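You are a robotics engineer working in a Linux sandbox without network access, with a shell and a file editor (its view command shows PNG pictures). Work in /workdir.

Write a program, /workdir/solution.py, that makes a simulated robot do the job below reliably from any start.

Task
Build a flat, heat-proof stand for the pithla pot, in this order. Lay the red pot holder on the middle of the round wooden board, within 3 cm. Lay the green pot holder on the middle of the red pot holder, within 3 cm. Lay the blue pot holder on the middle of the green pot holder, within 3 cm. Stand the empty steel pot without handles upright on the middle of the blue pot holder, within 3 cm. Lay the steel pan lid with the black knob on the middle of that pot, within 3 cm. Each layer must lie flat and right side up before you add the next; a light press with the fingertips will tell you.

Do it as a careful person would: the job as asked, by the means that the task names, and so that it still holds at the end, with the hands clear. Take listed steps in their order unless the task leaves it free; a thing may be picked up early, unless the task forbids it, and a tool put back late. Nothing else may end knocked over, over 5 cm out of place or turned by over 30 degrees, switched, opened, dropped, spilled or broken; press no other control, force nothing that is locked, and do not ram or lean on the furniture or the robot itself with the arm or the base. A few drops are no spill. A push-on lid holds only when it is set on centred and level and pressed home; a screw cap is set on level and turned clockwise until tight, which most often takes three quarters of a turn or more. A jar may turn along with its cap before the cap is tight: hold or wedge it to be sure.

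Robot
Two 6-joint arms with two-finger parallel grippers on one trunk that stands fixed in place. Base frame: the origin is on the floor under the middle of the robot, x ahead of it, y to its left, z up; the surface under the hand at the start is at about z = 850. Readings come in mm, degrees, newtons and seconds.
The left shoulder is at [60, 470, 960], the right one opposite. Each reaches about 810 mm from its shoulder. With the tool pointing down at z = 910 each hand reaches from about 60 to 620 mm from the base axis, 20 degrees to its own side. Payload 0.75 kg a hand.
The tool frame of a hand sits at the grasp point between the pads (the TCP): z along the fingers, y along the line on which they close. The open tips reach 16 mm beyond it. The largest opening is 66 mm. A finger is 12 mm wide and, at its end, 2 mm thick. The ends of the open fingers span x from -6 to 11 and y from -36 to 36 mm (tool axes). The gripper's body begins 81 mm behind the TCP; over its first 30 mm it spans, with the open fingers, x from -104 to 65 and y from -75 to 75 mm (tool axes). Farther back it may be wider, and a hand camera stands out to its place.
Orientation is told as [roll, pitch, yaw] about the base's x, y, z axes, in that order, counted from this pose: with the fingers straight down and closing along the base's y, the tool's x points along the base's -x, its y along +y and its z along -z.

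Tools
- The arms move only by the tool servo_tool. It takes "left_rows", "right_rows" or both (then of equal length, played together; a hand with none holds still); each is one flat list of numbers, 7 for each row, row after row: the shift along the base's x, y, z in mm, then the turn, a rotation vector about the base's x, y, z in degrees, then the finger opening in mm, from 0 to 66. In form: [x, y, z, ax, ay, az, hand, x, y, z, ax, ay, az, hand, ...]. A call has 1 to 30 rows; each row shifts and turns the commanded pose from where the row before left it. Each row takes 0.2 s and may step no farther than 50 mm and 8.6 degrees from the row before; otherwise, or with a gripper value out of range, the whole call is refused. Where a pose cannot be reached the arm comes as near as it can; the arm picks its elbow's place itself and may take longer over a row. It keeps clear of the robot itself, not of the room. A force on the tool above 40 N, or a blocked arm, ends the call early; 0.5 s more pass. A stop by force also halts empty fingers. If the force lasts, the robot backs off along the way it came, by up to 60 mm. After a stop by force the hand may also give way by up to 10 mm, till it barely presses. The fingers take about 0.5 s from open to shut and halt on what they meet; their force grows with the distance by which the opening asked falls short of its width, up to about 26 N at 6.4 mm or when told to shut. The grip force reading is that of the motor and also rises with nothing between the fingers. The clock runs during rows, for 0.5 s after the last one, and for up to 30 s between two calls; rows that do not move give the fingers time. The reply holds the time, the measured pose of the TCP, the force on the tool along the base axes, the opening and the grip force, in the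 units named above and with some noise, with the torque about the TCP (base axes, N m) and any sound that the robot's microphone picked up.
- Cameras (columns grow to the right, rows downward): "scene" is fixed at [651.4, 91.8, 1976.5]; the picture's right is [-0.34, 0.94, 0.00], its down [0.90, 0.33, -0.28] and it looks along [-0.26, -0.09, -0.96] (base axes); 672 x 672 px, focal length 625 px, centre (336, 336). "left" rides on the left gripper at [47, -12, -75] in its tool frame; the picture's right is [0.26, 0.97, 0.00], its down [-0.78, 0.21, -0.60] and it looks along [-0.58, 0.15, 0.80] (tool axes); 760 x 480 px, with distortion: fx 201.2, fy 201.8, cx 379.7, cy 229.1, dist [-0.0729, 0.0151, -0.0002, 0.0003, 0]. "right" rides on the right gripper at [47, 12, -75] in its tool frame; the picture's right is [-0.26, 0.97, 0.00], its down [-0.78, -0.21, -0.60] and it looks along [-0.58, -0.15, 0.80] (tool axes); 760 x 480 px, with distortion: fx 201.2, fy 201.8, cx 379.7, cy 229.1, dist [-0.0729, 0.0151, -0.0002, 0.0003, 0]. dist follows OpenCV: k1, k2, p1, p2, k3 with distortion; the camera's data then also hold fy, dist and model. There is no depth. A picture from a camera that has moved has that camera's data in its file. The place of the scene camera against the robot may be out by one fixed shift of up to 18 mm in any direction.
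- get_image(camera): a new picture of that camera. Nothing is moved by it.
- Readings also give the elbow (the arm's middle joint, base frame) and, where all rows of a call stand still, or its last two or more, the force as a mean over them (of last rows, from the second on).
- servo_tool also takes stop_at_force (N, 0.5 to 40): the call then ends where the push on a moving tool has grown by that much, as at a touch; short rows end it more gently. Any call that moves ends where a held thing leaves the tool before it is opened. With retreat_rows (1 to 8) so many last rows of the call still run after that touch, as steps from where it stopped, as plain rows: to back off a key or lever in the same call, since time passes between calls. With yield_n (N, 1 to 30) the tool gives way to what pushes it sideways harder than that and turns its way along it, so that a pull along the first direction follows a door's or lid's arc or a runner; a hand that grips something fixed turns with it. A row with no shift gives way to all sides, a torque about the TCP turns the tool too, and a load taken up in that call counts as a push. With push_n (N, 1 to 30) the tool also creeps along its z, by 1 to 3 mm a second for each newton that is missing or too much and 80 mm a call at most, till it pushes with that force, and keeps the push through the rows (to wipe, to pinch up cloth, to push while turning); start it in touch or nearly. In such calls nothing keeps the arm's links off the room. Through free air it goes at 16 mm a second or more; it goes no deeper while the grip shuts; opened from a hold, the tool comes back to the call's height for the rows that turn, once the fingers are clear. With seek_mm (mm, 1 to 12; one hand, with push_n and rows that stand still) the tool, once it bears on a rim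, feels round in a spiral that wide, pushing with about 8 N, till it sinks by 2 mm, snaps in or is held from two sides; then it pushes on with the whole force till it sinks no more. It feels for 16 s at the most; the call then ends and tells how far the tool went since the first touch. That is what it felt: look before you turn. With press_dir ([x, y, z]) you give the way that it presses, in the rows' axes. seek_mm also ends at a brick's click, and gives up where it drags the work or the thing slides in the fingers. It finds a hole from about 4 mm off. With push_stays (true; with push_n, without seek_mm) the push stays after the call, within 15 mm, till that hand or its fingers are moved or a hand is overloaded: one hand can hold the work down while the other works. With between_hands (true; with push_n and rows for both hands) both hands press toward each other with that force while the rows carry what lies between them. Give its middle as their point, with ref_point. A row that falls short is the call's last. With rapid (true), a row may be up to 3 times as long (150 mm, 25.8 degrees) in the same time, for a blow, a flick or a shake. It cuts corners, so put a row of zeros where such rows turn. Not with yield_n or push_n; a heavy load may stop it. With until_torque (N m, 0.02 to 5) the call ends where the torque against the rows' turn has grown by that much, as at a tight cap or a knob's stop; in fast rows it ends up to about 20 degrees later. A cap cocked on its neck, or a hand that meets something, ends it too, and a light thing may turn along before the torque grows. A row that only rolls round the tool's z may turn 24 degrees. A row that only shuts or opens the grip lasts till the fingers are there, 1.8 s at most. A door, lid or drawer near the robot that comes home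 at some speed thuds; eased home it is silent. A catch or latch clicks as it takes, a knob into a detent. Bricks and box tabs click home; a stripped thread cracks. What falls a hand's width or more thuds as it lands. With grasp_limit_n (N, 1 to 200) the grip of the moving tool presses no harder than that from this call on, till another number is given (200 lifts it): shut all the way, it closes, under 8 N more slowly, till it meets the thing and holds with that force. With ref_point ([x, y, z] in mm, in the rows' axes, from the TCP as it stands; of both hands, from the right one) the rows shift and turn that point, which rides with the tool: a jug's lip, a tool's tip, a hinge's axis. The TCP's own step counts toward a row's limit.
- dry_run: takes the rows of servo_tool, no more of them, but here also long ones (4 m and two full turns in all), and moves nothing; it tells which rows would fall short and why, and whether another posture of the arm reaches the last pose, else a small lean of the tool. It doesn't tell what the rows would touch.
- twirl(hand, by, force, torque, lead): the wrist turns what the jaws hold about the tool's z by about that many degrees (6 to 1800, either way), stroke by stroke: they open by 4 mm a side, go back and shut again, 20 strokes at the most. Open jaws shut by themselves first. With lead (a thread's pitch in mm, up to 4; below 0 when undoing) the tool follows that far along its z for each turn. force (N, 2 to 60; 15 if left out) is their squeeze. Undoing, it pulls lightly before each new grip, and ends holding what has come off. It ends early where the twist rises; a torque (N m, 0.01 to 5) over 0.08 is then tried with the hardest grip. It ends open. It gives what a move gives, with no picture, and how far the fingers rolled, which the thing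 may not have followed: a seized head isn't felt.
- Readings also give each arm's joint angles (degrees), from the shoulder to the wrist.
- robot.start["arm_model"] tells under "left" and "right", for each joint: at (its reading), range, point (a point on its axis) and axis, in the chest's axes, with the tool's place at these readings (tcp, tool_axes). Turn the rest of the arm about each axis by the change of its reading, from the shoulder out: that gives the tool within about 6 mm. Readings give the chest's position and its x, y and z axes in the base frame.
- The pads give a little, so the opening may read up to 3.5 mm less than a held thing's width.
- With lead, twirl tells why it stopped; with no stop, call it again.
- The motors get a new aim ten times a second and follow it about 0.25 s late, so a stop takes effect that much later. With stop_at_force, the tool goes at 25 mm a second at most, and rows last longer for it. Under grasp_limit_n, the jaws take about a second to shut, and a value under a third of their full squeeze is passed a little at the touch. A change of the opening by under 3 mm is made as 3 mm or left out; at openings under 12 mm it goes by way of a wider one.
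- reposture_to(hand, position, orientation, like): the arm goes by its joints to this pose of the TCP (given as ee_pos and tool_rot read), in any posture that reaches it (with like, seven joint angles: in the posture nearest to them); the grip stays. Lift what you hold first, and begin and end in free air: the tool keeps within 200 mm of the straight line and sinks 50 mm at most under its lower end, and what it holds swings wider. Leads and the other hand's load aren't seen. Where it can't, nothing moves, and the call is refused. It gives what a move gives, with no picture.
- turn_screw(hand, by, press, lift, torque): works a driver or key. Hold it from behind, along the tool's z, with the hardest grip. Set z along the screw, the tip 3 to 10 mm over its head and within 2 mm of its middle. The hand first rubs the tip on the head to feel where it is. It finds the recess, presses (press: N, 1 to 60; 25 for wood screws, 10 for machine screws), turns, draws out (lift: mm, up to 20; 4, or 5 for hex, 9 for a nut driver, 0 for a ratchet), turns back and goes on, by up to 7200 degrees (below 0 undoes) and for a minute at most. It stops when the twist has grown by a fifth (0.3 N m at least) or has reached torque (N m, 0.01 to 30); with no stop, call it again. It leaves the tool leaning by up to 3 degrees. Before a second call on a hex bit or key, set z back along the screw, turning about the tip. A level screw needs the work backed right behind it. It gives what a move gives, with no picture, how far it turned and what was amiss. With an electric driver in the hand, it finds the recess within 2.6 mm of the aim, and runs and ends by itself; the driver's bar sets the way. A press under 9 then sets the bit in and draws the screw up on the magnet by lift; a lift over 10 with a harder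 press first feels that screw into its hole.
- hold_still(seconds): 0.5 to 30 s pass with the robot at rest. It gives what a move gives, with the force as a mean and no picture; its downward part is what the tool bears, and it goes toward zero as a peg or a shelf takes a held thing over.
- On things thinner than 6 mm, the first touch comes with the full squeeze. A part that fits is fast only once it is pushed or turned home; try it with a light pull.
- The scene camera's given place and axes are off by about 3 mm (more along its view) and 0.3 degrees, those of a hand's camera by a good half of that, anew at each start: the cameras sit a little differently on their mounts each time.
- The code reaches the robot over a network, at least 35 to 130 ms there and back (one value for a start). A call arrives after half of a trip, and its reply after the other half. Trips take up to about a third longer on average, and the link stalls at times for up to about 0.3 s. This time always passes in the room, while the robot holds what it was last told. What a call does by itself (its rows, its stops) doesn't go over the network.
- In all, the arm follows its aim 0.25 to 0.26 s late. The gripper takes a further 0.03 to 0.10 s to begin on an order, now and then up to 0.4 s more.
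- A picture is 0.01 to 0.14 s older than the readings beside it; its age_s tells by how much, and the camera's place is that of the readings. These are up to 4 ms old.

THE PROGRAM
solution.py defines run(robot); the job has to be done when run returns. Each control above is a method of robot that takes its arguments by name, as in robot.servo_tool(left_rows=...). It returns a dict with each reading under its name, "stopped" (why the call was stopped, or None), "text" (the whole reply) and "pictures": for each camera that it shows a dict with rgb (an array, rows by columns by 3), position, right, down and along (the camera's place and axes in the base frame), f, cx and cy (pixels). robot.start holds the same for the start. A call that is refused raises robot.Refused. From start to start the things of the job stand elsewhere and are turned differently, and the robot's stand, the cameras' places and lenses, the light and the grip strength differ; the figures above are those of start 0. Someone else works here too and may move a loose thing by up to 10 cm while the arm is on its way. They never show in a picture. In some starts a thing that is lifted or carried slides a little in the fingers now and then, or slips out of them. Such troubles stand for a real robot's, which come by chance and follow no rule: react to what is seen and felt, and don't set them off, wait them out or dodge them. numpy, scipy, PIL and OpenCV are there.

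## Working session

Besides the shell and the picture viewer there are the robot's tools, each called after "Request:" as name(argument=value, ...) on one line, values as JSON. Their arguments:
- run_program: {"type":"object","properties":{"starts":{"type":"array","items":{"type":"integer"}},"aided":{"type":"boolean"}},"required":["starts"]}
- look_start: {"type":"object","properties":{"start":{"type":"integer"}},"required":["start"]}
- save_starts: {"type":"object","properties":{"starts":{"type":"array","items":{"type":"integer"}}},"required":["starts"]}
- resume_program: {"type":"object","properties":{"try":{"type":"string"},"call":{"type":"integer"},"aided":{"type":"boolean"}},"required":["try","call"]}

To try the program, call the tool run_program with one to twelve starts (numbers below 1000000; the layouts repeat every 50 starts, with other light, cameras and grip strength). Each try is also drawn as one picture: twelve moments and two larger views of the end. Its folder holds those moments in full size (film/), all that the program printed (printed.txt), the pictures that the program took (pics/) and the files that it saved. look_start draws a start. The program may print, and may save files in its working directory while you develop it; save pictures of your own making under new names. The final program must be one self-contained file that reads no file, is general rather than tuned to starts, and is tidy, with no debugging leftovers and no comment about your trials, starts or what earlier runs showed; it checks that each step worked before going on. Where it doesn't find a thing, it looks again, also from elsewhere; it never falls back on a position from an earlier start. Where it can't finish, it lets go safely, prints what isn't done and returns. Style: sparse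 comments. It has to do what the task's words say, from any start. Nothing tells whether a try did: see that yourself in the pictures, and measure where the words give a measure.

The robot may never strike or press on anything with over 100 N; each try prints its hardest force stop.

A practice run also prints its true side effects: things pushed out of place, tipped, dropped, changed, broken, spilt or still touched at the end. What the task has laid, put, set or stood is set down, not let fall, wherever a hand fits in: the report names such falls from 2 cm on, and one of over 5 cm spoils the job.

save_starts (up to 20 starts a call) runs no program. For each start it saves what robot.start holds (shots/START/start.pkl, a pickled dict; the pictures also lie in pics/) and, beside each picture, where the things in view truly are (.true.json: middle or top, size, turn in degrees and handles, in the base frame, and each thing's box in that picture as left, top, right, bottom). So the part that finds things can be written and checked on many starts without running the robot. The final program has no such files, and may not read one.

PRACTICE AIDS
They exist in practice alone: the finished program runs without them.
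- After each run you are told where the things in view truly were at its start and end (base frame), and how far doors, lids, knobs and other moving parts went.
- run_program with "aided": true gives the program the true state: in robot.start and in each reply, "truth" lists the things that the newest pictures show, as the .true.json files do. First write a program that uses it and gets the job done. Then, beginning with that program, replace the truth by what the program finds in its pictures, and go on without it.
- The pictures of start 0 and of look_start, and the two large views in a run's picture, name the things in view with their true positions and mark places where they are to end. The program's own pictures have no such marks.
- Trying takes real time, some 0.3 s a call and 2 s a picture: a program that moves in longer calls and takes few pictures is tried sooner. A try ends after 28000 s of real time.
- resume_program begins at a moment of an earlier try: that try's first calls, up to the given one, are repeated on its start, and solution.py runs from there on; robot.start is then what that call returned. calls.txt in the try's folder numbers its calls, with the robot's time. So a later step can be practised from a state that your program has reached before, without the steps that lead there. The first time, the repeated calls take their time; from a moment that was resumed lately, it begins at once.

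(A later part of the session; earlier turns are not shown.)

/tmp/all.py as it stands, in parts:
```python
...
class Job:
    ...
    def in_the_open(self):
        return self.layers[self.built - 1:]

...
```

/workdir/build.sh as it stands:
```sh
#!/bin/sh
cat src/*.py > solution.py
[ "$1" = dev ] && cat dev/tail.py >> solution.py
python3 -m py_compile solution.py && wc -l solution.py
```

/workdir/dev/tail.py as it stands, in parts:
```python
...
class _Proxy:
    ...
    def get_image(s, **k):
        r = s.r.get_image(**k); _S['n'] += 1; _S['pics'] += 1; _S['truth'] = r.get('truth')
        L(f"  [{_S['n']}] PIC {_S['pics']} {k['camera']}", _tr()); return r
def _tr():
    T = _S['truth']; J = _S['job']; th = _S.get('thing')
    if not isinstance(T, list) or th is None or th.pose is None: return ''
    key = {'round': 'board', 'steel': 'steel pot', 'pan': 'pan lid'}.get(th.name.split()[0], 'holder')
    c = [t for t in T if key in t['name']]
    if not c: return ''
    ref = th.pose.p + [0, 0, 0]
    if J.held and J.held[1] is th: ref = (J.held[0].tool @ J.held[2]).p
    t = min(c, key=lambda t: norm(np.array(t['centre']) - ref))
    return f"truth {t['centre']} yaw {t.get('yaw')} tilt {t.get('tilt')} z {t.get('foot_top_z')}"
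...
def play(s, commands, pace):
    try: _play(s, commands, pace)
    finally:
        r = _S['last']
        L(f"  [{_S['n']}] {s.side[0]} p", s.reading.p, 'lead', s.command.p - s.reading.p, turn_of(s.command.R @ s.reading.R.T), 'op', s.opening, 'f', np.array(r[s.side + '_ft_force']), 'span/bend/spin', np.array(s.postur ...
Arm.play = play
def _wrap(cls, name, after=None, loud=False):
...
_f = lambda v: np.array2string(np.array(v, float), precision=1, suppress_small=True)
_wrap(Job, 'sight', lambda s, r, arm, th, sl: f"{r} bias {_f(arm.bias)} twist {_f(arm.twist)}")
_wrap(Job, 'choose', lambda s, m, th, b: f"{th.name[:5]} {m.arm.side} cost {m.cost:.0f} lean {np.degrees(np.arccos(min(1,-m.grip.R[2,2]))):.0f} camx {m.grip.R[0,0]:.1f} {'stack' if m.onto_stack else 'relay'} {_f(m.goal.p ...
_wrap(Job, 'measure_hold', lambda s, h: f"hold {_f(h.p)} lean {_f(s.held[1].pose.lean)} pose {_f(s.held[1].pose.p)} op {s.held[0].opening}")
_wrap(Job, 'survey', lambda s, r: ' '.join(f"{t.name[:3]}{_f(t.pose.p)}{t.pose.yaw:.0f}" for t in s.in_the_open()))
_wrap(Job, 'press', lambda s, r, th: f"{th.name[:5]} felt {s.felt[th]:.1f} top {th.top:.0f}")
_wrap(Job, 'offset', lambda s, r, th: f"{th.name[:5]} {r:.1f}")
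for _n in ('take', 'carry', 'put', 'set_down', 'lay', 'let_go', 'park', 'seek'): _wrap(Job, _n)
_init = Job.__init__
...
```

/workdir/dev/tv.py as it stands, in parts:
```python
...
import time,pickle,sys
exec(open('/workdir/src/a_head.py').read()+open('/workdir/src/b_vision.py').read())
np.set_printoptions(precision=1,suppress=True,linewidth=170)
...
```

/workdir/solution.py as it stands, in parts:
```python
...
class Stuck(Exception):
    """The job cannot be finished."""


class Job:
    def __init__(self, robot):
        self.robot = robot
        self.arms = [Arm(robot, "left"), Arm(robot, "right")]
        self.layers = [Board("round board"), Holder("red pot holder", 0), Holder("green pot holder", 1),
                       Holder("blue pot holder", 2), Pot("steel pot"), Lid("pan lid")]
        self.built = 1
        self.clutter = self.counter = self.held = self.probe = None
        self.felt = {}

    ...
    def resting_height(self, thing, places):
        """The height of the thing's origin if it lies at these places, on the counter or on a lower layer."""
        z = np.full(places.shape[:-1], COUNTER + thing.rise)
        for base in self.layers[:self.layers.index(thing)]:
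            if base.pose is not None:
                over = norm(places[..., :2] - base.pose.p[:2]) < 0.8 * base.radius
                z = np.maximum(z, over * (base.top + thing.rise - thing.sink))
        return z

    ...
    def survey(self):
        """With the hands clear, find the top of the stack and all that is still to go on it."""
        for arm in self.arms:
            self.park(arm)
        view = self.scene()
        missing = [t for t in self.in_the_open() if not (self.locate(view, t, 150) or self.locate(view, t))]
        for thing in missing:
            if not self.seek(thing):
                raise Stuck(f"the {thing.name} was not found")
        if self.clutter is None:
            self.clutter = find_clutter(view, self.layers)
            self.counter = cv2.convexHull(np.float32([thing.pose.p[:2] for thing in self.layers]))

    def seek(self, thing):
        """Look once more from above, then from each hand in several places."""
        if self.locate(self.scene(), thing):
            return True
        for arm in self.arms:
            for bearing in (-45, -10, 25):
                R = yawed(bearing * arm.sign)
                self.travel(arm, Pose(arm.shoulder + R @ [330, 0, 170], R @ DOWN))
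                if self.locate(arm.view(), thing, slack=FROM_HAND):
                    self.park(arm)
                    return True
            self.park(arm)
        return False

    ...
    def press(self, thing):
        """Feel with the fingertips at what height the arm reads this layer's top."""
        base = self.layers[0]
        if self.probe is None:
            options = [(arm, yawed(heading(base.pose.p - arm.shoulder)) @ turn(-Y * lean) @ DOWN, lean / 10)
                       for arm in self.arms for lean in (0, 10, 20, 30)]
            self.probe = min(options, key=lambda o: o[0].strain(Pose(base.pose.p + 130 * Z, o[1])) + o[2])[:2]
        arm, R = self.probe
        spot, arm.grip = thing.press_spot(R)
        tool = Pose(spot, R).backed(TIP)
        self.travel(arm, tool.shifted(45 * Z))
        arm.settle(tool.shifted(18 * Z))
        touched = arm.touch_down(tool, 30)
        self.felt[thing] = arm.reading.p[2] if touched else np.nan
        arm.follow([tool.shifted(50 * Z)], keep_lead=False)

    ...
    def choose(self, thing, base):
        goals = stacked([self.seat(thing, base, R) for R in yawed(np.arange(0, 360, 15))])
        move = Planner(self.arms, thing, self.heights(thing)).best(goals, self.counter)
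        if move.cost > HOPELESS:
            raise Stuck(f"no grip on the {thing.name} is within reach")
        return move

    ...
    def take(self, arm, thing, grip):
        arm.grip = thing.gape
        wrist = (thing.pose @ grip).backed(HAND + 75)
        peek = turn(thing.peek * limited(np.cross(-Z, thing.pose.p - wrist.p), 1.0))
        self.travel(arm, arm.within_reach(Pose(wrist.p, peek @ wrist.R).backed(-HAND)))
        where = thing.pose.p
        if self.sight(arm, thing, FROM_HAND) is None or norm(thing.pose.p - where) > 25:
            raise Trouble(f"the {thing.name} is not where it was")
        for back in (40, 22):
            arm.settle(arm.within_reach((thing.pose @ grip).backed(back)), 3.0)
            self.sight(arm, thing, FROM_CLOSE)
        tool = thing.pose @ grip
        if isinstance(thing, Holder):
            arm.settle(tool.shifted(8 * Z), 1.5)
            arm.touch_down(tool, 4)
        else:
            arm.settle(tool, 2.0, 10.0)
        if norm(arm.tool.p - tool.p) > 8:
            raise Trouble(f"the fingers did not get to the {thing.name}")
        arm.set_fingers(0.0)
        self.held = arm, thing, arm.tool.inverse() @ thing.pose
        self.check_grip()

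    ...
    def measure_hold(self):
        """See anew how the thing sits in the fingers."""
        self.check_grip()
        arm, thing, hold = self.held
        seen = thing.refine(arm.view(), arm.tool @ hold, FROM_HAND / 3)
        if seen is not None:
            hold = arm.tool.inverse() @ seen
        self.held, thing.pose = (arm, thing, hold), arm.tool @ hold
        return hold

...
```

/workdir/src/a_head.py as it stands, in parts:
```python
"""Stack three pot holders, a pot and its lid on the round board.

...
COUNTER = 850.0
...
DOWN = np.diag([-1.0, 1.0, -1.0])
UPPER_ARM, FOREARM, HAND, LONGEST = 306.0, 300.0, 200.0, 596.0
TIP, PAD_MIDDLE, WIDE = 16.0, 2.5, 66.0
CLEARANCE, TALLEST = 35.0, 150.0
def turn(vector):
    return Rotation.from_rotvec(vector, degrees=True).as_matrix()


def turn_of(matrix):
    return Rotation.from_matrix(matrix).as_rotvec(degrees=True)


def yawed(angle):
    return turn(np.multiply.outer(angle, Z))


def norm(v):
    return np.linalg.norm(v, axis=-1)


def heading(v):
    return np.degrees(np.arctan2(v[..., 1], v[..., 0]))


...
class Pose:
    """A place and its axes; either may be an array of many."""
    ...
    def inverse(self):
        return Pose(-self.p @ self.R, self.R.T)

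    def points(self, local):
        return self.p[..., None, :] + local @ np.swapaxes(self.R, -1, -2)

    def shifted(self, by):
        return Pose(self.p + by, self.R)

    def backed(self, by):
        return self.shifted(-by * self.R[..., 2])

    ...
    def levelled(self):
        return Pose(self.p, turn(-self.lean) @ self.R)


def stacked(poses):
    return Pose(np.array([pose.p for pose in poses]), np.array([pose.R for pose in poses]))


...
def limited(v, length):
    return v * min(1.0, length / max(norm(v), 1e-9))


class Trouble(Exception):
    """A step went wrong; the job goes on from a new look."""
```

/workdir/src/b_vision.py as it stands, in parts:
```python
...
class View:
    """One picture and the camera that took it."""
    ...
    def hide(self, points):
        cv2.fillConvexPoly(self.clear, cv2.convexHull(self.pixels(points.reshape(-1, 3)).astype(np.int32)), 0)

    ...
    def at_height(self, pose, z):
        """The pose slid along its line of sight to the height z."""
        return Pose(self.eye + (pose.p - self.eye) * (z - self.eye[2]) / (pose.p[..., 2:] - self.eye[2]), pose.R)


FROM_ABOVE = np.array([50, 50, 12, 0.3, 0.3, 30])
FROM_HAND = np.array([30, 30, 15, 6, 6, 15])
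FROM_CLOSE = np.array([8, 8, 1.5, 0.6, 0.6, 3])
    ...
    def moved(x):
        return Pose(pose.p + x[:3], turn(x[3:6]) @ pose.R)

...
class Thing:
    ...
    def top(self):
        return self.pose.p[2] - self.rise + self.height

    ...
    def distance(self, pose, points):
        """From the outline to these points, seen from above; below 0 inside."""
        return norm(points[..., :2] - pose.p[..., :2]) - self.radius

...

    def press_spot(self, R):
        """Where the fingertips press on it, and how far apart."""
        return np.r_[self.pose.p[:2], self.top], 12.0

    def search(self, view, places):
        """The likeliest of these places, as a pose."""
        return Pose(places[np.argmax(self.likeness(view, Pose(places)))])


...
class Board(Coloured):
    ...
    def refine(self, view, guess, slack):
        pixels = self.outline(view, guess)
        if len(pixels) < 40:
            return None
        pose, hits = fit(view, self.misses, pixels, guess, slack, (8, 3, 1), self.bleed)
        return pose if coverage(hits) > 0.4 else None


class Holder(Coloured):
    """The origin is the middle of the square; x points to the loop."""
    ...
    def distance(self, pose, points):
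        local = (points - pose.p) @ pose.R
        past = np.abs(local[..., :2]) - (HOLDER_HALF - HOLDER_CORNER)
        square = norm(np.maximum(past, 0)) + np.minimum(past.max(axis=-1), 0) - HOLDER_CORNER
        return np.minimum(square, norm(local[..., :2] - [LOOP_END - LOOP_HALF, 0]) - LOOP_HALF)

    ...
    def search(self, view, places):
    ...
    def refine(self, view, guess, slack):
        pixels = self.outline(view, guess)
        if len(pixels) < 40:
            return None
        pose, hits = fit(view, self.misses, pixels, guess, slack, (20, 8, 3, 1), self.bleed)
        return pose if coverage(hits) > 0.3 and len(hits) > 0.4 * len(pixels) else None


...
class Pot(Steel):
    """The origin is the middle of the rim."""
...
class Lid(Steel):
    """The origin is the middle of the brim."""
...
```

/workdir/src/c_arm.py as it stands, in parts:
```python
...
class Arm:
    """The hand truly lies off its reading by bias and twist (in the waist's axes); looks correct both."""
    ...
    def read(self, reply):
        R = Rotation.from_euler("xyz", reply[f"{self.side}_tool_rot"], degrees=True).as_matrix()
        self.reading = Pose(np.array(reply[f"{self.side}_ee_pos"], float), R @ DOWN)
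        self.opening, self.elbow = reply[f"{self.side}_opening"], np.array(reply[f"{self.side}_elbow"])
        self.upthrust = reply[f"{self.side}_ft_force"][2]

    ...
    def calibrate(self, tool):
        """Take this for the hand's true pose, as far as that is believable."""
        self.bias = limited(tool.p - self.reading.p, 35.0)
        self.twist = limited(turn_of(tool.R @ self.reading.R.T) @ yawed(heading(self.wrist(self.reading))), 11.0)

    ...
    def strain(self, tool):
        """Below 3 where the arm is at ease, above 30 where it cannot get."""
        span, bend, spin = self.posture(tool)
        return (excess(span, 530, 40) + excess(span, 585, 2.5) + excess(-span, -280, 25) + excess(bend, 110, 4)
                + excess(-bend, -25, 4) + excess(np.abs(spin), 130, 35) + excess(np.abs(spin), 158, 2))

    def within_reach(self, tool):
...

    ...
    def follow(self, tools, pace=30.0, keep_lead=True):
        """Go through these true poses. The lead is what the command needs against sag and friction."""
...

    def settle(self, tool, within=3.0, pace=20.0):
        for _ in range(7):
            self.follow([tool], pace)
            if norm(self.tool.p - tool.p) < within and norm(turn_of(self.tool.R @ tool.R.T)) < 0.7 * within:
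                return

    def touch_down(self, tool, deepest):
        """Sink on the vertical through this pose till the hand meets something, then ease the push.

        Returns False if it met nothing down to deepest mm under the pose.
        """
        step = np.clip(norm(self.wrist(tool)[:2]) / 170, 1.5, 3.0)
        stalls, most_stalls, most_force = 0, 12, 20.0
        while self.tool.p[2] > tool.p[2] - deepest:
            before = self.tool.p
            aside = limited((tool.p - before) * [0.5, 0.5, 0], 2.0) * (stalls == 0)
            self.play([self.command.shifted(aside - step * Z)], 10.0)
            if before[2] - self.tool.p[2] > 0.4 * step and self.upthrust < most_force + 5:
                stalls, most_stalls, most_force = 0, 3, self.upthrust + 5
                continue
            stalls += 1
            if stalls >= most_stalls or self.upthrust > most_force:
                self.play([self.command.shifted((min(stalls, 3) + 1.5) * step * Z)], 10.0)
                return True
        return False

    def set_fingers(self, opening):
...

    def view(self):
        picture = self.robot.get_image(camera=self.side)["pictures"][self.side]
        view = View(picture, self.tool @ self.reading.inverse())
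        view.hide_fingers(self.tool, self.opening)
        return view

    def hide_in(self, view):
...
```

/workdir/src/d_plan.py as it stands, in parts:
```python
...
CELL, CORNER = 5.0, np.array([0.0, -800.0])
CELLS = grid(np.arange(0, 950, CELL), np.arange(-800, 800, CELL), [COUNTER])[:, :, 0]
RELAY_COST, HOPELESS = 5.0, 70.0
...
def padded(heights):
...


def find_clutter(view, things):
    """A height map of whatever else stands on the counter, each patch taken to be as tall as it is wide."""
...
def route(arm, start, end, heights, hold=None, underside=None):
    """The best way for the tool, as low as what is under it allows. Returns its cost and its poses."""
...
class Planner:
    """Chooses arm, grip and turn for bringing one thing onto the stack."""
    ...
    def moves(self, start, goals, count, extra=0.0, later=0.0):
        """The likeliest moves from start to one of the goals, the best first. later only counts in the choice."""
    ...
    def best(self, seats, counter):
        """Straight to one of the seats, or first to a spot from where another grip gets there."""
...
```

```bash
cd /workdir && python3 - <<'E'
c=open('src/c_arm.py').read()
i=c.index('    def settle');j=c.index('    def touch_down')
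c=c[:i]+'''    def settle(self, tool, within=4.0, leeway=6.0, pace=20.0):
        """Come to this pose, within so many mm sideways and leeway in height."""
        aim = tool
        for _ in range(7):
            self.follow([aim], pace)
            miss = self.tool.p - tool.p
            high_enough = abs(miss[2]) < leeway
            if high_enough and norm(miss[:2]) < within and norm(turn_of(self.tool.R @ tool.R.T)) < 0.7 * within:
                return
            aim = tool.shifted(miss * Z * high_enough)

'''+c[j:]
open('src/c_arm.py','w').write(c)
E
cat > src/e_job.py <<'E'

# ---------------------------------------------------------------- the job

WELL_CENTRED, CENTRED, FLAT, MOST_MOVES = 14.0, 22.0, 10.0, 8


class Stuck(Exception):
    """The job cannot be finished."""


@dataclass
class Load:
    """A thing in a hand: its pose in the tool's axes, and where it was taken from."""
    arm: Arm
    thing: Thing
    hold: Pose
    source: Pose

    @property
    def pose(self):
        return self.arm.tool @ self.hold

    @property
    def gripped(self):
        return self.thing.width[0] < self.arm.opening < self.thing.width[1]

    def tool_for(self, pose, above=0.0):
        return pose.shifted(above * Z) @ self.hold.inverse()


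class Job:
    def __init__(self, robot):
        self.robot = robot
        self.arms = [Arm(robot, "left"), Arm(robot, "right")]
        self.layers = [Board("round board"), Holder("red pot holder", 0), Holder("green pot holder", 1),
                       Holder("blue pot holder", 2), Pot("steel pot"), Lid("pan lid")]
        self.built = 1
        self.clutter = self.counter = self.load = self.probe = None
        self.felt, self.moves = {}, dict.fromkeys(self.layers, 0)

    # -- knowing where things are

    def heights(self, without=None):
        heights = np.full(CELLS.shape[:2], COUNTER) if self.clutter is None else self.clutter.copy()
        if without is not None:
            heights[without.distance(without.pose, CELLS) < 20] = COUNTER
        for thing in self.layers:
            if thing is not without and thing.pose is not None:
                heights = np.maximum(heights, thing.top * (thing.distance(thing.pose, CELLS) < CELL / 2))
        return heights

    def scene(self):
        view = View(self.robot.get_image(camera="scene")["pictures"]["scene"])
        for arm in self.arms:
            arm.hide_in(view)
        return view

    def offset(self, level):
        """How far this layer's middle is from that of the layer that belongs under it."""
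        base, thing = self.layers[level - 1:level + 1]
        return norm(thing.middle(thing.pose) - base.middle(base.pose))

    def resting_height(self, thing, places):
        """The height of the thing's origin if it lies at these places, on the counter or on a lower layer."""
        z = np.full(places.shape[:-1], COUNTER + thing.rise)
        for base in self.layers[:self.layers.index(thing)]:
            if base.pose is not None:
                over = norm(places[..., :2] - base.pose.p[:2]) < 0.8 * base.radius
                z = np.maximum(z, over * (base.top + thing.rise - thing.sink))
        return z

    def find(self, view, thing, within=np.inf, slack=FROM_ABOVE):
        """The thing's pose, no farther than this from where it was, or None."""
        places = CELLS[30::thing.stride, ::thing.stride].reshape(-1, 3).copy()
        if thing.pose is not None:
            places = places[norm(places[:, :2] - thing.pose.p[:2]) < within]
        places[:, 2] = self.resting_height(thing, places)
        guess = thing.search(view, places)
        pose = thing.refine(view, guess, slack)
        return pose and view.at_height(pose, self.resting_height(thing, guess.p)).levelled()

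    def seek(self, thing):
        """Look once more from above, then from each hand in several places."""
        pose = self.find(self.scene(), thing)
        for arm in self.arms:
            for bearing in (-50, -15, 20):
                if pose is None:
                    R = yawed(bearing * arm.sign)
                    self.travel(arm, Pose(arm.shoulder + R @ [330, 0, 170], R @ DOWN))
                    pose = self.find(arm.view(), thing, slack=FROM_HAND)
            self.park(arm)
        if pose is None:
            raise Stuck(f"the {thing.name} was not found")
        return pose

    def survey(self):
        """With the hands clear, find every layer that is not covered, from the top down."""
        for arm in self.arms:
            self.park(arm)
        view = self.scene()
        for level, thing in reversed(list(enumerate(self.layers))):
            known = thing.pose is not None and thing is not self.layers[-1]
            if known and self.offset(level + 1) < CENTRED:
                continue
            over = [t for t in self.layers[level + 1:] if known and norm(t.pose.p[:2] - thing.pose.p[:2]) < 150]
            pose = self.find(view, thing, 150)
            if pose is None and level + 1 < self.built:
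                pose = Pose(np.r_[self.layers[level + 1].pose.p[:2], thing.pose.p[2]], thing.pose.R)
            thing.pose = pose or (thing.pose if over else self.find(view, thing) or self.seek(thing))
            thing.hide_in(view, thing.pose)
        if self.clutter is None:
            self.clutter = find_clutter(view, self.layers)
            self.counter = cv2.convexHull(np.float32([thing.pose.p[:2] for thing in self.layers]))

    def glance(self, view):
        """While a thing is carried, notice whether another has been moved."""
        self.load.thing.hide_in(view, self.load.pose)
        for thing in self.layers[self.built - 1:]:
            pose = None if thing is self.load.thing else self.find(view, thing, 130)
            if pose is not None and norm(pose.p - thing.pose.p) > 12:
                thing.pose = pose

    # -- the empty hand

    def travel(self, arm, tool):
        arm.follow([*route(arm, arm.tool, tool, padded(self.heights()))[1], tool], 40.0, keep_lead=False)

    def park(self, arm):
        if norm(arm.tool.p - arm.home.p) > 50:
            self.travel(arm, arm.home)

    def press(self, thing):
        """Feel with the fingertips at what height the arm reads this layer's top."""
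        if self.probe is None:
            place = self.layers[0].pose.p
            options = [(arm, yawed(heading(place - arm.shoulder)) @ turn(-Y * lean) @ DOWN, lean / 10)
                       for arm in self.arms for lean in (0, 10, 20, 30)]
            self.probe = min(options, key=lambda o: o[0].strain(Pose(place + 170 * Z, o[1])) + o[2])[:2]
        arm, R = self.probe
        spot, arm.grip = thing.press_spot(R)
        tool = Pose(spot, R).backed(TIP)
        self.travel(arm, arm.within_reach(tool.shifted(45 * Z)))
        arm.settle(tool.shifted(20 * Z), 5.0, 8.0)
        self.felt[thing] = arm.reading.p[2] if arm.touch_down(tool, 30) else np.nan
        arm.follow([arm.within_reach(tool.shifted(50 * Z))], keep_lead=False)

    def lies_flat(self, thing, base):
        self.press(thing)
        return abs(self.felt[thing] - self.felt[base] - (thing.top - base.top)) < FLAT

    # -- taking and setting down

    def seat(self, thing, R):
        base = self.layers[self.built - 1]
        middle = base.middle(base.pose) - thing.middle(Pose(np.zeros(3), R))
        return Pose(np.r_[middle, base.top + thing.rise - thing.sink], R)

    def choose(self, thing):
        seats = stacked([self.seat(thing, R) for R in yawed(np.arange(0, 360, 15))])
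        move = Planner(self.arms, thing, self.heights(thing)).best(seats, self.counter)
        if move.cost > HOPELESS:
            raise Stuck(f"no grip on the {thing.name} is within reach")
        return move

    def sight(self, arm, thing, slack):
        """Correct the hand's pose by how its camera sees the thing. Returns whether it was seen."""
        seen = thing.refine(arm.view(), thing.pose, slack)
        if seen is None:
            return False
        relative, before = arm.tool.inverse() @ seen, thing.pose
        arm.calibrate(before @ relative.inverse())
        thing.pose = arm.tool @ relative
        if norm(thing.pose.p - before.p) > 25:
            raise Trouble(f"the {thing.name} has been moved")
        return True

    def take(self, arm, thing, grip):
        arm.grip = thing.gape
        wrist = (thing.pose @ grip).backed(HAND + 75)
        peek = turn(thing.peek * limited(np.cross(-Z, thing.pose.p - wrist.p), 1.0))
        self.travel(arm, arm.within_reach(Pose(wrist.p, peek @ wrist.R).backed(-HAND)))
        if not self.sight(arm, thing, FROM_HAND):
            raise Trouble(f"the {thing.name} is not where it was")
        for back in (45, 24):
            arm.settle(arm.within_reach((thing.pose @ grip).backed(back)))
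            self.sight(arm, thing, FROM_CLOSE)
        tool = thing.pose @ grip
        if isinstance(thing, Holder):
            arm.settle(tool.shifted(8 * Z), 1.8, 4.0)
            arm.touch_down(tool, 5)
        else:
            arm.settle(tool, 2.5, 3.0, 10.0)
        if norm(arm.tool.p - tool.p) > 9:
            raise Trouble(f"the fingers did not get to the {thing.name}")
        arm.set_fingers(0.0)
        self.load = Load(arm, thing, arm.tool.inverse() @ thing.pose, thing.pose.levelled())
        self.check_grip()

    def check_grip(self):
        if not self.load.gripped:
            raise Trouble(f"the {self.load.thing.name} is not in the fingers")

    def measure_hold(self):
        """See anew how the thing sits in the fingers."""
        self.check_grip()
        load = self.load
        seen = load.thing.refine(load.arm.view(), load.pose, FROM_HAND / 3)
        if seen is not None:
            load.hold = load.arm.tool.inverse() @ seen

    def carry(self, goal):
        load = self.load
        start, end = load.tool_for(load.pose.levelled()), load.tool_for(goal, CLEARANCE)
        cost, way = route(load.arm, start, end, padded(self.heights(load.thing)), load.hold, load.thing.underside)
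        for first in range(0, len(way), 8):
            load.arm.follow(way[first:first + 8])
            self.check_grip()
        self.measure_hold()

    def align(self, goal):
        """Hover over the goal, by what the scene camera sees of the thing. Returns its last view."""
        load, arm = self.load, self.load.arm
        for _ in range(3):
            arm.settle(load.tool_for(goal, 28), 4.0, 9.0)
            view, believed = self.scene(), load.pose
            seen = load.thing.refine(view, believed, FROM_ABOVE)
            shift = np.zeros(3) if seen is None else view.at_height(seen, believed.p[2]).p - believed.p
            arm.bias = arm.bias + shift
            if norm(shift) < 8:
                break
        return view

    def set_down(self, goal):
        load, arm = self.load, self.load.arm
        arm.settle(load.tool_for(goal, 18), 3.0, 9.0)
        self.check_grip()
        if not arm.touch_down(load.tool_for(goal), 40):
            raise Trouble(f"the {load.thing.name} met nothing to rest on")
        if isinstance(load.thing, Steel):
            arm.follow([arm.tool], 6.0, keep_lead=False)
        self.let_go(arm)

    def let_go(self, arm):
        if self.load is not None:
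            thing, pose = self.load.thing, self.load.pose.levelled()
            thing.pose, self.load = Pose(np.r_[pose.p[:2], self.resting_height(thing, pose.p)], pose.R), None
            arm.set_fingers(thing.gape)
        arm.follow([arm.within_reach(arm.tool.backed(70))], 15.0, keep_lead=False)

    def lay(self, thing):
        for arm in self.arms:
            self.park(arm)
        move = self.choose(thing)
        self.take(move.arm, thing, move.grip)
        move.arm.settle(self.load.tool_for(self.load.source, CLEARANCE), 6.0, 12.0, 10.0)
        self.measure_hold()
        view, goal = self.scene(), move.goal
        for attempt in range(3):
            self.glance(view)
            aim = self.seat(thing, goal.R) if move.onto_stack else goal
            if attempt and norm(aim.p - goal.p) < 1:
                break
            goal = aim
            self.carry(goal)
            view = self.align(goal)
        self.set_down(goal)

    def recover(self):
        """Put back what is still held, and get the hands clear."""
        load = self.load
        if load is not None and load.gripped:
            self.carry(load.source)
            self.set_down(load.source)
        elif load is not None:
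            self.let_go(load.arm)
        else:
            for arm in self.arms:
                if norm(arm.tool.p - arm.home.p) > 50:
                    self.let_go(arm)

    # -- the whole

    def advance(self):
        """Look, then check the newest layer or bring it nearer to its place."""
        self.survey()
        while self.built > 1 and self.offset(self.built - 1) > CENTRED:
            self.built -= 1
        if self.built == len(self.layers):
            return True
        base, thing = self.layers[self.built - 1:self.built + 1]
        if base not in self.felt:
            self.press(base)
        elif self.offset(self.built) < (WELL_CENTRED if self.moves[thing] < 3 else CENTRED) and self.lies_flat(thing, base):
            self.built += 1
        elif self.moves[thing] < MOST_MOVES:
            self.moves[thing] += 1
            self.lay(thing)
        else:
            raise Stuck(f"the {thing.name} would not lie flat in the middle")
        return False

    def build(self):
        troubled = False
        for _ in range(60):
            try:
                if troubled:
                    self.recover()
                troubled = False
                if self.advance():
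                    return
            except Trouble as trouble:
                print(f"Trying again: {trouble}")
                troubled = True
        raise Stuck("too many steps went wrong")


def run(robot):
    Job(robot).build()
E
python3 - <<'E'
b=open('/workdir/src/b_vision.py').read()
b=b.replace('''    def press_spot(self, R):
        """Where''','''    def hide_in(self, view, pose):
        rim = 1.04 * self.rim()[:24]
        view.hide(pose.points(np.vstack([rim, rim - self.rise * Z])))

    def press_spot(self, R):
        """Where''')
open('/workdir/src/b_vision.py','w').write(b)
a=open('/workdir/src/a_head.py').read()
open('/workdir/src/a_head.py','w').write(a)
t=open('/workdir/dev/tail.py').read()
t=t.replace("if J.held and J.held[1] is th: ref = (J.held[0].tool @ J.held[2]).p","if J.load and J.load.thing is th: ref = J.load.pose.p")
t=t.replace("lambda s, m, th, b:","lambda s, m, th:")
t=t.replace('''lambda s, h: f"hold {_f(h.p)} lean {_f(s.held[1].pose.lean)} pose {_f(s.held[1].pose.p)} op {s.held[0].opening}")''','''lambda s, h: f"hold {_f(s.load.hold.p)} lean {_f(s.load.pose.lean)} pose {_f(s.load.pose.p)} op {s.load.arm.opening}")''')
t=t.replace("for t in s.in_the_open()))","for t in s.layers) + ' off ' + _f([s.offset(i) for i in range(1,6)]))")
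t=t.replace('''_wrap(Job, 'offset', lambda s, r, th: f"{th.name[:5]} {r:.1f}")\n''','''_wrap(Job, 'align', lambda s, r, g: f"bias {_f(s.load.arm.bias)}")\n''')
t=t.replace("('take', 'carry', 'put', 'set_down', 'lay', 'let_go', 'park', 'seek')","('take', 'carry', 'set_down', 'lay', 'let_go', 'seek', 'recover')")
t=t.replace("'span/bend/spin', ","")
open('/workdir/dev/tail.py','w').write(t)
E
./build.sh dev
```

```text
1089 solution.py
```

Request:
run_program(starts=[0,1], aided=true)

```text
start 0: the program ran to its end; ended at 458 s after 444 calls; force stops 0; side effects: none; picture: runs/010_start0/film.png
truly, at the start (base frame, mm): pot holder middle [316.0, 346.0, 856.0], turned -11.0 degrees; round rolling board middle [370.0, 70.0, 861.0], turned -90.0 degrees; pot holder middle [316.0, -174.0, 856.0], turned -103.0 degrees; pot holder middle [332.0, -438.0, 856.0], turned -95.0 degrees; small steel pot middle [566.0, -174.0, 894.0], turned -108.0 degrees; steel pan lid middle [590.0, 290.0, 870.0], turned -90.0 degrees; top brown cabinet drawer middle [521.0, 100.0, 728.0], slid to 0.0 (shut 0.0, open 575.0)
truly, at the end (base frame, mm): pot holder middle [369.0, 77.0, 878.0], turned -15.0 degrees; round rolling board middle [370.0, 70.0, 861.0], turned -90.0 degrees; pot holder middle [367.0, 63.0, 888.0], turned 147.0 degrees; pot holder middle [373.0, 59.0, 899.0], turned 178.0 degrees; small steel pot middle [373.0, 71.0, 947.0], turned -117.0 degrees; steel pan lid middle [372.0, 76.0, 1011.0], turned -94.0 degrees
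truly, parts that move: top brown cabinet drawer slides from 0 (shut) to 575 (open) mm: 0 at the start, 0 to 0 on the way, 0 at the end
[17] choose red p left cost 1 lean 0 camx -1.0 stack [361.8  61.  878. ]
[73] choose green right cost 4 lean 0 camx 1.0 stack [364.4  71.8 890. ]
[128] choose blue  right cost 3 lean 0 camx -1.0 stack [363.2  73.3 902. ]
[189] choose steel right cost 1 lean 20 camx -0.9 stack [364.   68.5 996. ]
[229] choose steel left cost 0 lean 20 camx 0.3 stack [364.   68.5 996. ]
[291] choose pan l left cost 3 lean 20 camx -0.7 stack [367.5  70.4 985. ]
[334] choose pan l left cost 0 lean 20 camx -0.5 stack [367.5  70.4 985. ]
[383] choose pan l left cost 0 lean 20 camx -0.5 stack [367.5  70.4 985. ]

start 1: the program ran to its end; ended at 831 s after 762 calls; force stops 0; side effects: none; picture: runs/010_start1/film.png
truly, at the start (base frame, mm): pot holder middle [318.0, 433.0, 856.0], turned -165.0 degrees; round rolling board middle [370.0, 170.0, 861.0], turned -90.0 degrees; pot holder middle [376.0, -73.0, 856.0], turned 170.0 degrees; pot holder middle [360.0, -352.0, 856.0], turned -1.0 degrees; small steel pot middle [602.0, -148.0, 894.0], turned -83.0 degrees; steel pan lid middle [590.0, 390.0, 870.0], turned -90.0 degrees; top brown cabinet drawer middle [521.0, 200.0, 728.0], slid to 0.0 (shut 0.0, open 575.0)
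truly, at the end (base frame, mm): pot holder middle [370.0, 170.0, 878.0], turned 178.0 degrees; round rolling board middle [370.0, 170.0, 861.0], turned -90.0 degrees; pot holder middle [374.0, 179.0, 888.0], turned 71.0 degrees; pot holder middle [383.0, 177.0, 899.0], turned 43.0 degrees; small steel pot middle [392.0, 164.0, 946.0], turned -71.0 degrees; steel pan lid middle [390.0, 165.0, 1010.0], turned -84.0 degrees; top brown cabinet drawer middle [521.0, 200.0, 728.0], slid to 0.0 (shut 0.0, open 575.0); chopped green chilli bowl middle [340.0, -540.0, 868.0], turned -90.0 degrees; cumin seed cup middle [753.0, 124.0, 868.0], turned -90.0 degrees
truly, parts that move: top brown cabinet drawer slides from 0 (shut) to 575 (open) mm: 0 at the start, 0 to 0 on the way, 0 at the end; second brown cabinet drawer slides from 0 (shut) to 575 (open) mm: 0 at the start, 0 to 0 on the way, 0 at the end; pot cupboard drawer slides from 0 (shut) to 575 (open) mm: 0 at the start, 0 to 0 on the way, 0 at the end
[19] choose red p left cost 1 lean 0 camx -1.0 stack [363.1 178.5 878. ]
[73] choose green right cost 8 lean 0 camx 1.0 relay [320. -60. 856.]
[109] choose green left cost 1 lean 0 camx -1.0 stack [366.9 174.1 890. ]
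[174] choose blue  right cost 7 lean 0 camx -1.0 relay [320. -80. 856.]
[212] choose blue  left cost 2 lean 0 camx 1.0 stack [369.4 170.8 902. ]
[281] choose steel right cost 6 lean 20 camx 0.7 relay [320. -80. 938.]
[330] choose steel left cost 1 lean 20 camx -1.0 stack [374.6 176.  996. ]
[390] choose pan l left cost 3 lean 20 camx -0.9 stack [382.8 164.7 985. ]
[433] choose pan l left cost 0 lean 20 camx -0.8 stack [382.8 164.7 985. ]
[482] choose pan l left cost 0 lean 20 camx -0.8 stack [382.8 164.7 985. ]
[527] choose pan l left cost 0 lean 20 camx -0.8 stack [382.8 164.7 985. ]
[569] choose pan l left cost 0 lean 20 camx -0.8 stack [382.8 164.7 985. ]
[621] choose pan l left cost 0 lean 20 camx -0.8 stack [382.8 164.7 985. ]
[668] choose pan l left cost 0 lean 20 camx -0.8 stack [382.8 164.7 985. ]
[721] choose pan l left cost 0 lean 20 camx -0.8 stack [382.8 164.7 985. ]
Traceback (most recent call last):
  File "solution.py", line 1087, in run
    try: _run(_Proxy(robot))
         ~~~~^^^^^^^^^^^^^^^
  File "solution.py", line 1024, in run
    Job(robot).build()
    ~~~~~~~~~~~~~~~~^^
  File "solution.py", line 1015, in build
    if self.advance():
       ~~~~~~~~~~~~^^
  File "solution.py", line 1005, in advance
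    raise Stuck(f"the {thing.name} would not lie flat in the middle")
<run_path>.Stuck: the pan lid would not lie flat in the middle
```

```bash
cd /workdir; for s in 0 1; do grep -E "=> press|=> survey" runs/010_start$s/log.txt | sed 's/=> survey.*off/off/' | tr '\n' ' ' | sed 's/  => //g; s/  */ /g'; echo; echo; done; awk '/^LAY steel/{f=1} f' runs/010_start0/log.txt | cut -c1-170 | sed 's/  */ /g' | head -84
```

```text
 off [278.1 517.4 268. 360.3 469.3] press round felt 889.4 top 872 off [278. 517.3 268.1 360.3 469.3] off [ 1.3 251.5 268. 360.3 469.2] press red p felt 899.9 top 884 off [ 1.8 252.2 268. 360.3 469.3] off [ 1.8 1.9 515.3 360.2 469.3] press green felt 910.5 top 896 off [ 1.8 1.8 515.4 360.2 469.3] off [ 1.8 1.8 1.1 317. 469.3] press blue felt 920.4 top 908 off [ 1.8 1.8 1.2 317.6 469.3] off [ 1.8 1.8 1.2 16.7 296.2] off [ 1.8 1.8 1.2 5.5 307.8] press steel felt 1005.7 top 996 off [ 1.8 1.8 1.2 3.9 309.1] off [1.8 1.8 1.2 3.9 6.3] press pan l felt 1057.4 top 1023 off [1.8 1.8 1.2 3.9 3.6] press pan l felt 1054.9 top 1023 off [1.8 1.8 1.2 3.9 6. ] press pan l felt 1041.0 top 1023 off [1.8 1.8 1.2 3.9 5.3] 

 off [276.3 513.3 293.2 321.9 541.7] press round felt 889.8 top 872 off [276.3 513.3 293.2 322. 541.8] off [ 3.1 241.2 293.2 322. 541.7] press red p felt 900.2 top 884 off [ 3.1 241.2 293.2 322. 541.7] off [ 3.1 239.1 300.6 321.9 541.7] off [ 3.1 3.9 533.1 321.9 541.7] press green felt 910.4 top 896 off [ 3.1 4. 533. 322. 541.7] off [ 3.1 4.1 257.5 291. 541.7] off [ 3.1 4.1 9.2 393. 541.8] press blue felt 920.9 top 908 off [ 3.1 4.1 9.3 392.8 541.7] off [ 3.1 4.1 9.2 262.7 545.9] off [ 3.1 4.1 9.2 11.1 307. ] press steel felt 1009.1 top 996 off [ 3.1 4.1 9.2 13.9 306.6] off [ 3.1 4.1 9.2 13.9 7.9] press pan l felt 1050.3 top 1023 off [ 3.1 4.1 9.2 13.9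 6. ] press pan l felt 1055.4 top 1023 off [ 3.1 4.1 9.2 13.9 4.1] press pan l felt 1056.5 top 1023 off [ 3.1 4.1 9.2 13.9 2.4] press pan l felt 1052.8 top 1023 off [ 3.1 4.1 9.2 13.9 7.4] press pan l felt 1054.7 top 1023 off [ 3.1 4.1 9.2 13.9 4.9] press pan l felt 1055.5 top 1023 off [ 3.1 4.1 9.2 13.9 2. ] press pan l felt 1053.5 top 1023 off [ 3.1 4.1 9.2 13.9 4.1] press pan l felt 1056.6 top 1023 

LAY steel pot
CHOOSE steel pot
 => choose steel right cost 1 lean 20 camx -0.9 stack [364. 68.5 996. ]
TAKE steel pot
 [190] r p [ 519.2 -253.8 998.4] lead [ 2.8 0.5 -6. ] [ 0.2 0.6 -0.1] op 56.2 f [1.3 1.2 6.2] [496.2 63.3 50.1] 
SIGHT steel pot
 [191] PIC 30 right truth [566.0, -174.0, 894.0] yaw -108.0 tilt 0 z [850.0, 938.0]
 => sight True bias [ 0.2 -3.1 1.6] twist [-2.8 1.4 3.7]
 [192] r p [ 524.1 -246.6 961.3] lead [ 3. -0.5 -6.5] [0. 0.8 0.4] op 56.2 f [2.6 1.3 5.3] [488.2 58.3 48. ] 
SIGHT steel pot
 [193] PIC 31 right truth [566.0, -174.0, 894.0] yaw -108.0 tilt 0 z [850.0, 938.0]
 => sight True bias [-1.3 -3.2 2.7] twist [-2.9 1.4 3.7]
 [194] r p [ 529.7 -242.6 938.5] lead [ 2.7 0.8 -5.1] [-0.2 0.6 0.2] op 56.2 f [-0.8 -1. 5.1] [487.5 55.9 46.3] 
SIGHT steel pot
 [195] PIC 32 right truth [566.0, -174.0, 894.0] yaw -108.0 tilt 0 z [850.0, 938.0]
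 => sight True bias [-2.2 -2.6 3.8] twist [-2.9 1.5 3.7]
 [196] r p [ 535.3 -237.1 918.2] lead [ 1.8 3.1 -7. ] [-0.4 0.6 0.2] op 56.2 f [ 1.7 -0.3 5.9] [487.4 53.2 46.1] 
 [197] r p [ 534.2 -236.1 915.1] lead [ 2.9 2.1 -3.9] [-0.1 0.4 0.1] op 4.6 f [ 0.2 -0.5 5.5] [486.8 53. 46.2] 
 [198] r p [ 531.2 -237.3 926.6] lead [ 5.9 3.3 19.6] [ 0.8 -1.8 0.1] op 4.6 f [-5.1 -2.8 -9.6] [495.4 58. 48.1] 
 [199] r p [ 534.1 -235.4 942.5] lead [ 6. 2.6 27.2] [ 1.3 -2.6 0.1] op 4.6 f [ 1.2 1.3 -10.8] [498.9 58.7 48.5] 
MEASURE_HOLD
 [200] PIC 33 right truth [568.0, -173.0, 929.0] yaw -110.0 tilt 10 z [871.0, 987.0]
 => measure_hold hold [ 3. 69.7 4.7] lean [-0.6 0.8 0. ] pose [ 563.1 -178.1 964.4] op 4.6
 [201] PIC 34 scene truth [569.0, -173.0, 929.0] yaw -110.0 tilt 10 z [871.0, 988.0]
CARRY
 [202] r p [ 422.6 -92.4 1024.3] lead [ 1.6 3.7 22.1] [ 1.9 -1.6 0.1] op 4.6 f [ -1. -0.7 -10.7] [515.4 65.8 76.2] 
 [203] r p [ 334.6 12.3 1043.6] lead [2.2 2.8 5.1] [1. 0.2 0.5] op 4.6 f [ -9.7 -20.6 -10.8] [546.9 70.5 94.5] 
MEASURE_HOLD
 [204] PIC 35 right truth [375.0, 71.0, 1034.0] yaw -111.0 tilt 12 z [972.0, 1097.0]
 => measure_hold hold [ 3. 69.7 4.7] lean [ 1. -1.8 0. ] pose [ 363. 68.9 1068.5] op 4.6
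ALIGN
 [205] r p [ 334.2 14. 1008.9] lead [ 3.2 0.2 -2.7] [0.6 0.8 0.3] op 4.6 f [0.9 3.3 4.8] [535.6 65.8 93.6] 
 [206] PIC 36 scene truth [373.0, 73.0, 998.0] yaw -110.0 tilt 11 z [938.0, 1058.0]
 [207] r p [337.9 18.6 993.9] lead [4. 2. 4.5] [1.2 0.4 0.2] op 4.6 f [-12.2 -19.8 -8.8] [538.9 66.1 93.3] 
 [208] PIC 37 scene truth [376.0, 78.0, 981.0] yaw -110.0 tilt 9 z [923.0, 1039.0]
 => align bias [ -5.6 -11.3 3.8]
SET_DOWN
 [209] r p [339.7 20.6 994. ] lead [2.9 1.6 1.6] [1.1 0.2 0.1] op 4.6 f [-1.8 -1.6 1.6] [538.9 65.3 93.4] 
 [210] r p [339.7 20.6 990.7] lead [2.4 1.4 2.1] [1. 0.2 0.3] op 4.6 f [4. 4.7 4.7] [537.5 64.6 93.6] 
 [211] r p [339.7 20.6 988.2] lead [1.8 1.2 1.7] [1. 0.2 0.3] op 4.6 f [2.9 5.1 4. ] [536.5 64.2 93.6] 
 [212] r p [339.3 19.7 983.9] lead [1.7 1.9 3.2] [1.2 0.1 0.4] op 4.6 f [3.9 6.3 3.3] [534.6 63.6 93.6] 
 [213] r p [339.4 20.1 982.9] lead [1.3 1.7 1.3] [1.1 0.1 0.4] op 4.6 f [3.6 5.2 4.1] [534.2 63.3 93.6] 
 [214] r p [339.2 19.8 979. ] lead [1.5 2. 2.4] [1.1 0.1 0.4] op 4.6 f [4.1 5.9 4. ] [532.4 62.6 93.6] 
 [215] r p [338.3 20.6 977.3] lead [2.1 1.4 1.2] [1. 0.2 0.4] op 4.6 f [3.6 4.9 3.8] [531.6 62.1 93.8] 
 [216] r p [337.9 19.9 974.5] lead [2.6 1.9 1.2] [1.1 0.1 0.5] op 4.6 f [3.3 6.7 4.4] [530.1 61.7 93.9] 
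 [217] r p [338. 20.2 972.8] lead [2.9 1.7 0.1] [1. 0.2 0.5] op 4.6 f [1.9 4.4 3.6] [529.4 61.3 93.9] 
 [218] r p [338.4 20.7 971.5] lead [ 2.8 1.2 -1.5] [0.9 0.3 0.5] op 4.6 f [1.2 3.8 5.2] [528.8 60.8 93.9] 
 [219] r p [339.3 20.6 969.9] lead [ 2. 1.1 -2.7] [0.8 0.3 0.5] op 4.6 f [0.5 1.8 3.9] [528.2 60.4 93.6] 
 [220] r p [339.5 20.5 967. ] lead [ 1.5 1. -2.7] [0.7 0.4 0.5] op 4.6 f [5. 7.8 7.9] [526.8 59.8 93.6] 
 [221] r p [340.1 21.6 966.8] lead [ 0.4 -0.3 -5.3] [0.2 0.6 0.6] op 4.6 f [ 8.1 12.7 11.8] [526.2 59. 93.7] 
 [222] r p [340.6 22.1 966.5] lead [-0.1 -0.8 -7.9] [-0. 0.7 0.6] op 4.6 f [ 8.2 13. 12.7] [525.6 58.6 93.7] 
 [223] r p [341.2 22.3 965.9] lead [ -0.7 -1. -10.1] [-0.3 0.9 0.6] op 4.6 f [ 7.8 11.9 14.7] [524.8 58. 93.6] 
 [224] r p [339.3 19. 966.5] lead [1.2 2.3 2.1] [0.7 0.4 0.6] op 4.6 f [ -8.3 -13.5 -4.4] [525.4 59.5 93.6] 
 [225] r p [338.6 19.5 966.6] lead [ 0.7 -0.5 -0.1] [0.3 0.3 0.6] op 4.6 f [4.9 8.5 5.5] [525.9 59.7 94.8] 
LET_GO
 [226] r p [338.4 18.2 964.9] lead [0.9 0.8 1.6] [0.7 0.3 0.5] op 56.2 f [4.2 6.9 3.7] [525.2 59.8 94.6] 
 [227] r p [ 325.7 -1.7 1010.4] lead [ 0.3 -0.4 20.4] [ 2.2 -0.6 0.3] op 56.2 f [ 1.1 0.2 -8.1] [530.1 68.4 95.6] 
SURVEY
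 [228] r p [ 125.7 -237.2 1069.4] lead [-0.1 -1.5 -3.2] [ 0.3 -1.1 0.2] op 56.2 f [ 4.1 11.6 4. ] [390.4 90.9 0.2] 
 [229] PIC 38 scene truth [380.0, 83.0, 947.0] yaw -110.0 tilt 1 z [901.0, 993.0]
 => survey rou[363.3 66.4 861. ]-0 red[360.1 61.5 878. ]75 gre[366.2 72.4 890. ]-122 blu[364. 74.2 902. ]-90 ste[375.4 80.8 996. ]-0 pan[585.3 289.7 851. ]-0 off [
LAY steel pot
CHOOSE steel pot
 => choose steel left cost 0 lean 20 camx 0.3 stack [364. 68.5 996. ]
TAKE steel pot
 [230] l p [ 294.8 104.1 1060.2] lead [ 0.4 -2.1 -8.7] [ 0.1 -1.7 0.4] op 56.0 f [ 1.6 -1.3 6.8] [480.3 74.9 41.7] 
SIGHT steel pot
 [231] PIC 39 left truth [380.0, 83.0, 947.0] yaw -110.0 tilt 1 z [901.0, 993.0]
 => sight True bias [-4.2 -0.7 7. ] twist [0.3 0.1 1.7]
 [232] l p [ 300.2 99.4 1014.4] lead [ 0.5 -1.4 -9.7] [-0.1 -1.9 0.6] op 56.0 f [ 0.2 -2.2 5.7] [461.3 67.6 39.5] 
SIGHT steel pot
 [233] PIC 40 left truth [380.0, 83.0, 947.0] yaw -110.0 tilt 1 z [901.0, 993.0]
 => sight True bias [-3.1 0. 8.3] twist [0. 0.4 1.7]
 [234] l p [307. 98.8 993. ] lead [ -0.4 -2.5 -10.4] [ 0.1 -1.8 0.6] op 56.0 f [-0.5 -1.5 6. ] [451.2 63. 38.5] 
SIGHT steel pot
 [235] PIC 41 left truth [380.0, 83.0, 947.0] yaw -110.0 tilt 1 z [901.0, 993.0]
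 => sight True bias [-2.5 0.4 8.3] twist [-0.2 0.6 1.7]
 [236] l p [312.2 95.4 968. ] lead [ 0.9 -2.8 -8.6] [ 0.1 -1.8 0.7] op 56.0 f [ 0.8 -2.4 5.8] [444.1 58.8 37.5] 
 [237] l p [313. 96.2 964.4] lead [ 0.1 -3.6 -5. ] [-0.3 -1.8 0.5] op 6.1 f [-0.4 4.3 0.5] [443.5 58.7 37.2] 
 [238] l p [313.9 95.8 985.8] lead [-0.8 -3.2 8.6] [-1.8 -2.4 0.1] op 6.1 f [-2.9 5.3 -8.5] [459.4 64.7 38.8] 
 [239] l p [312.7 95.1 992.8] lead [-0.5 -2.1 15.2] [-2.7 -3.1 0.3] op 6.1 f [ 0.4 -1.6 -10.1] [460.9 65.1 39.6] 
MEASURE_HOLD
 [240] PIC 42 left truth [382.0, 81.0, 984.0] yaw -111.0 tilt 10 z [925.0, 1042.0]
 => measure_hold hold [ 5.7 81.2 -2.7] lean [-4. -7.4 0. ] pose [ 384.8 80.8 1030.2] op 6.1
```

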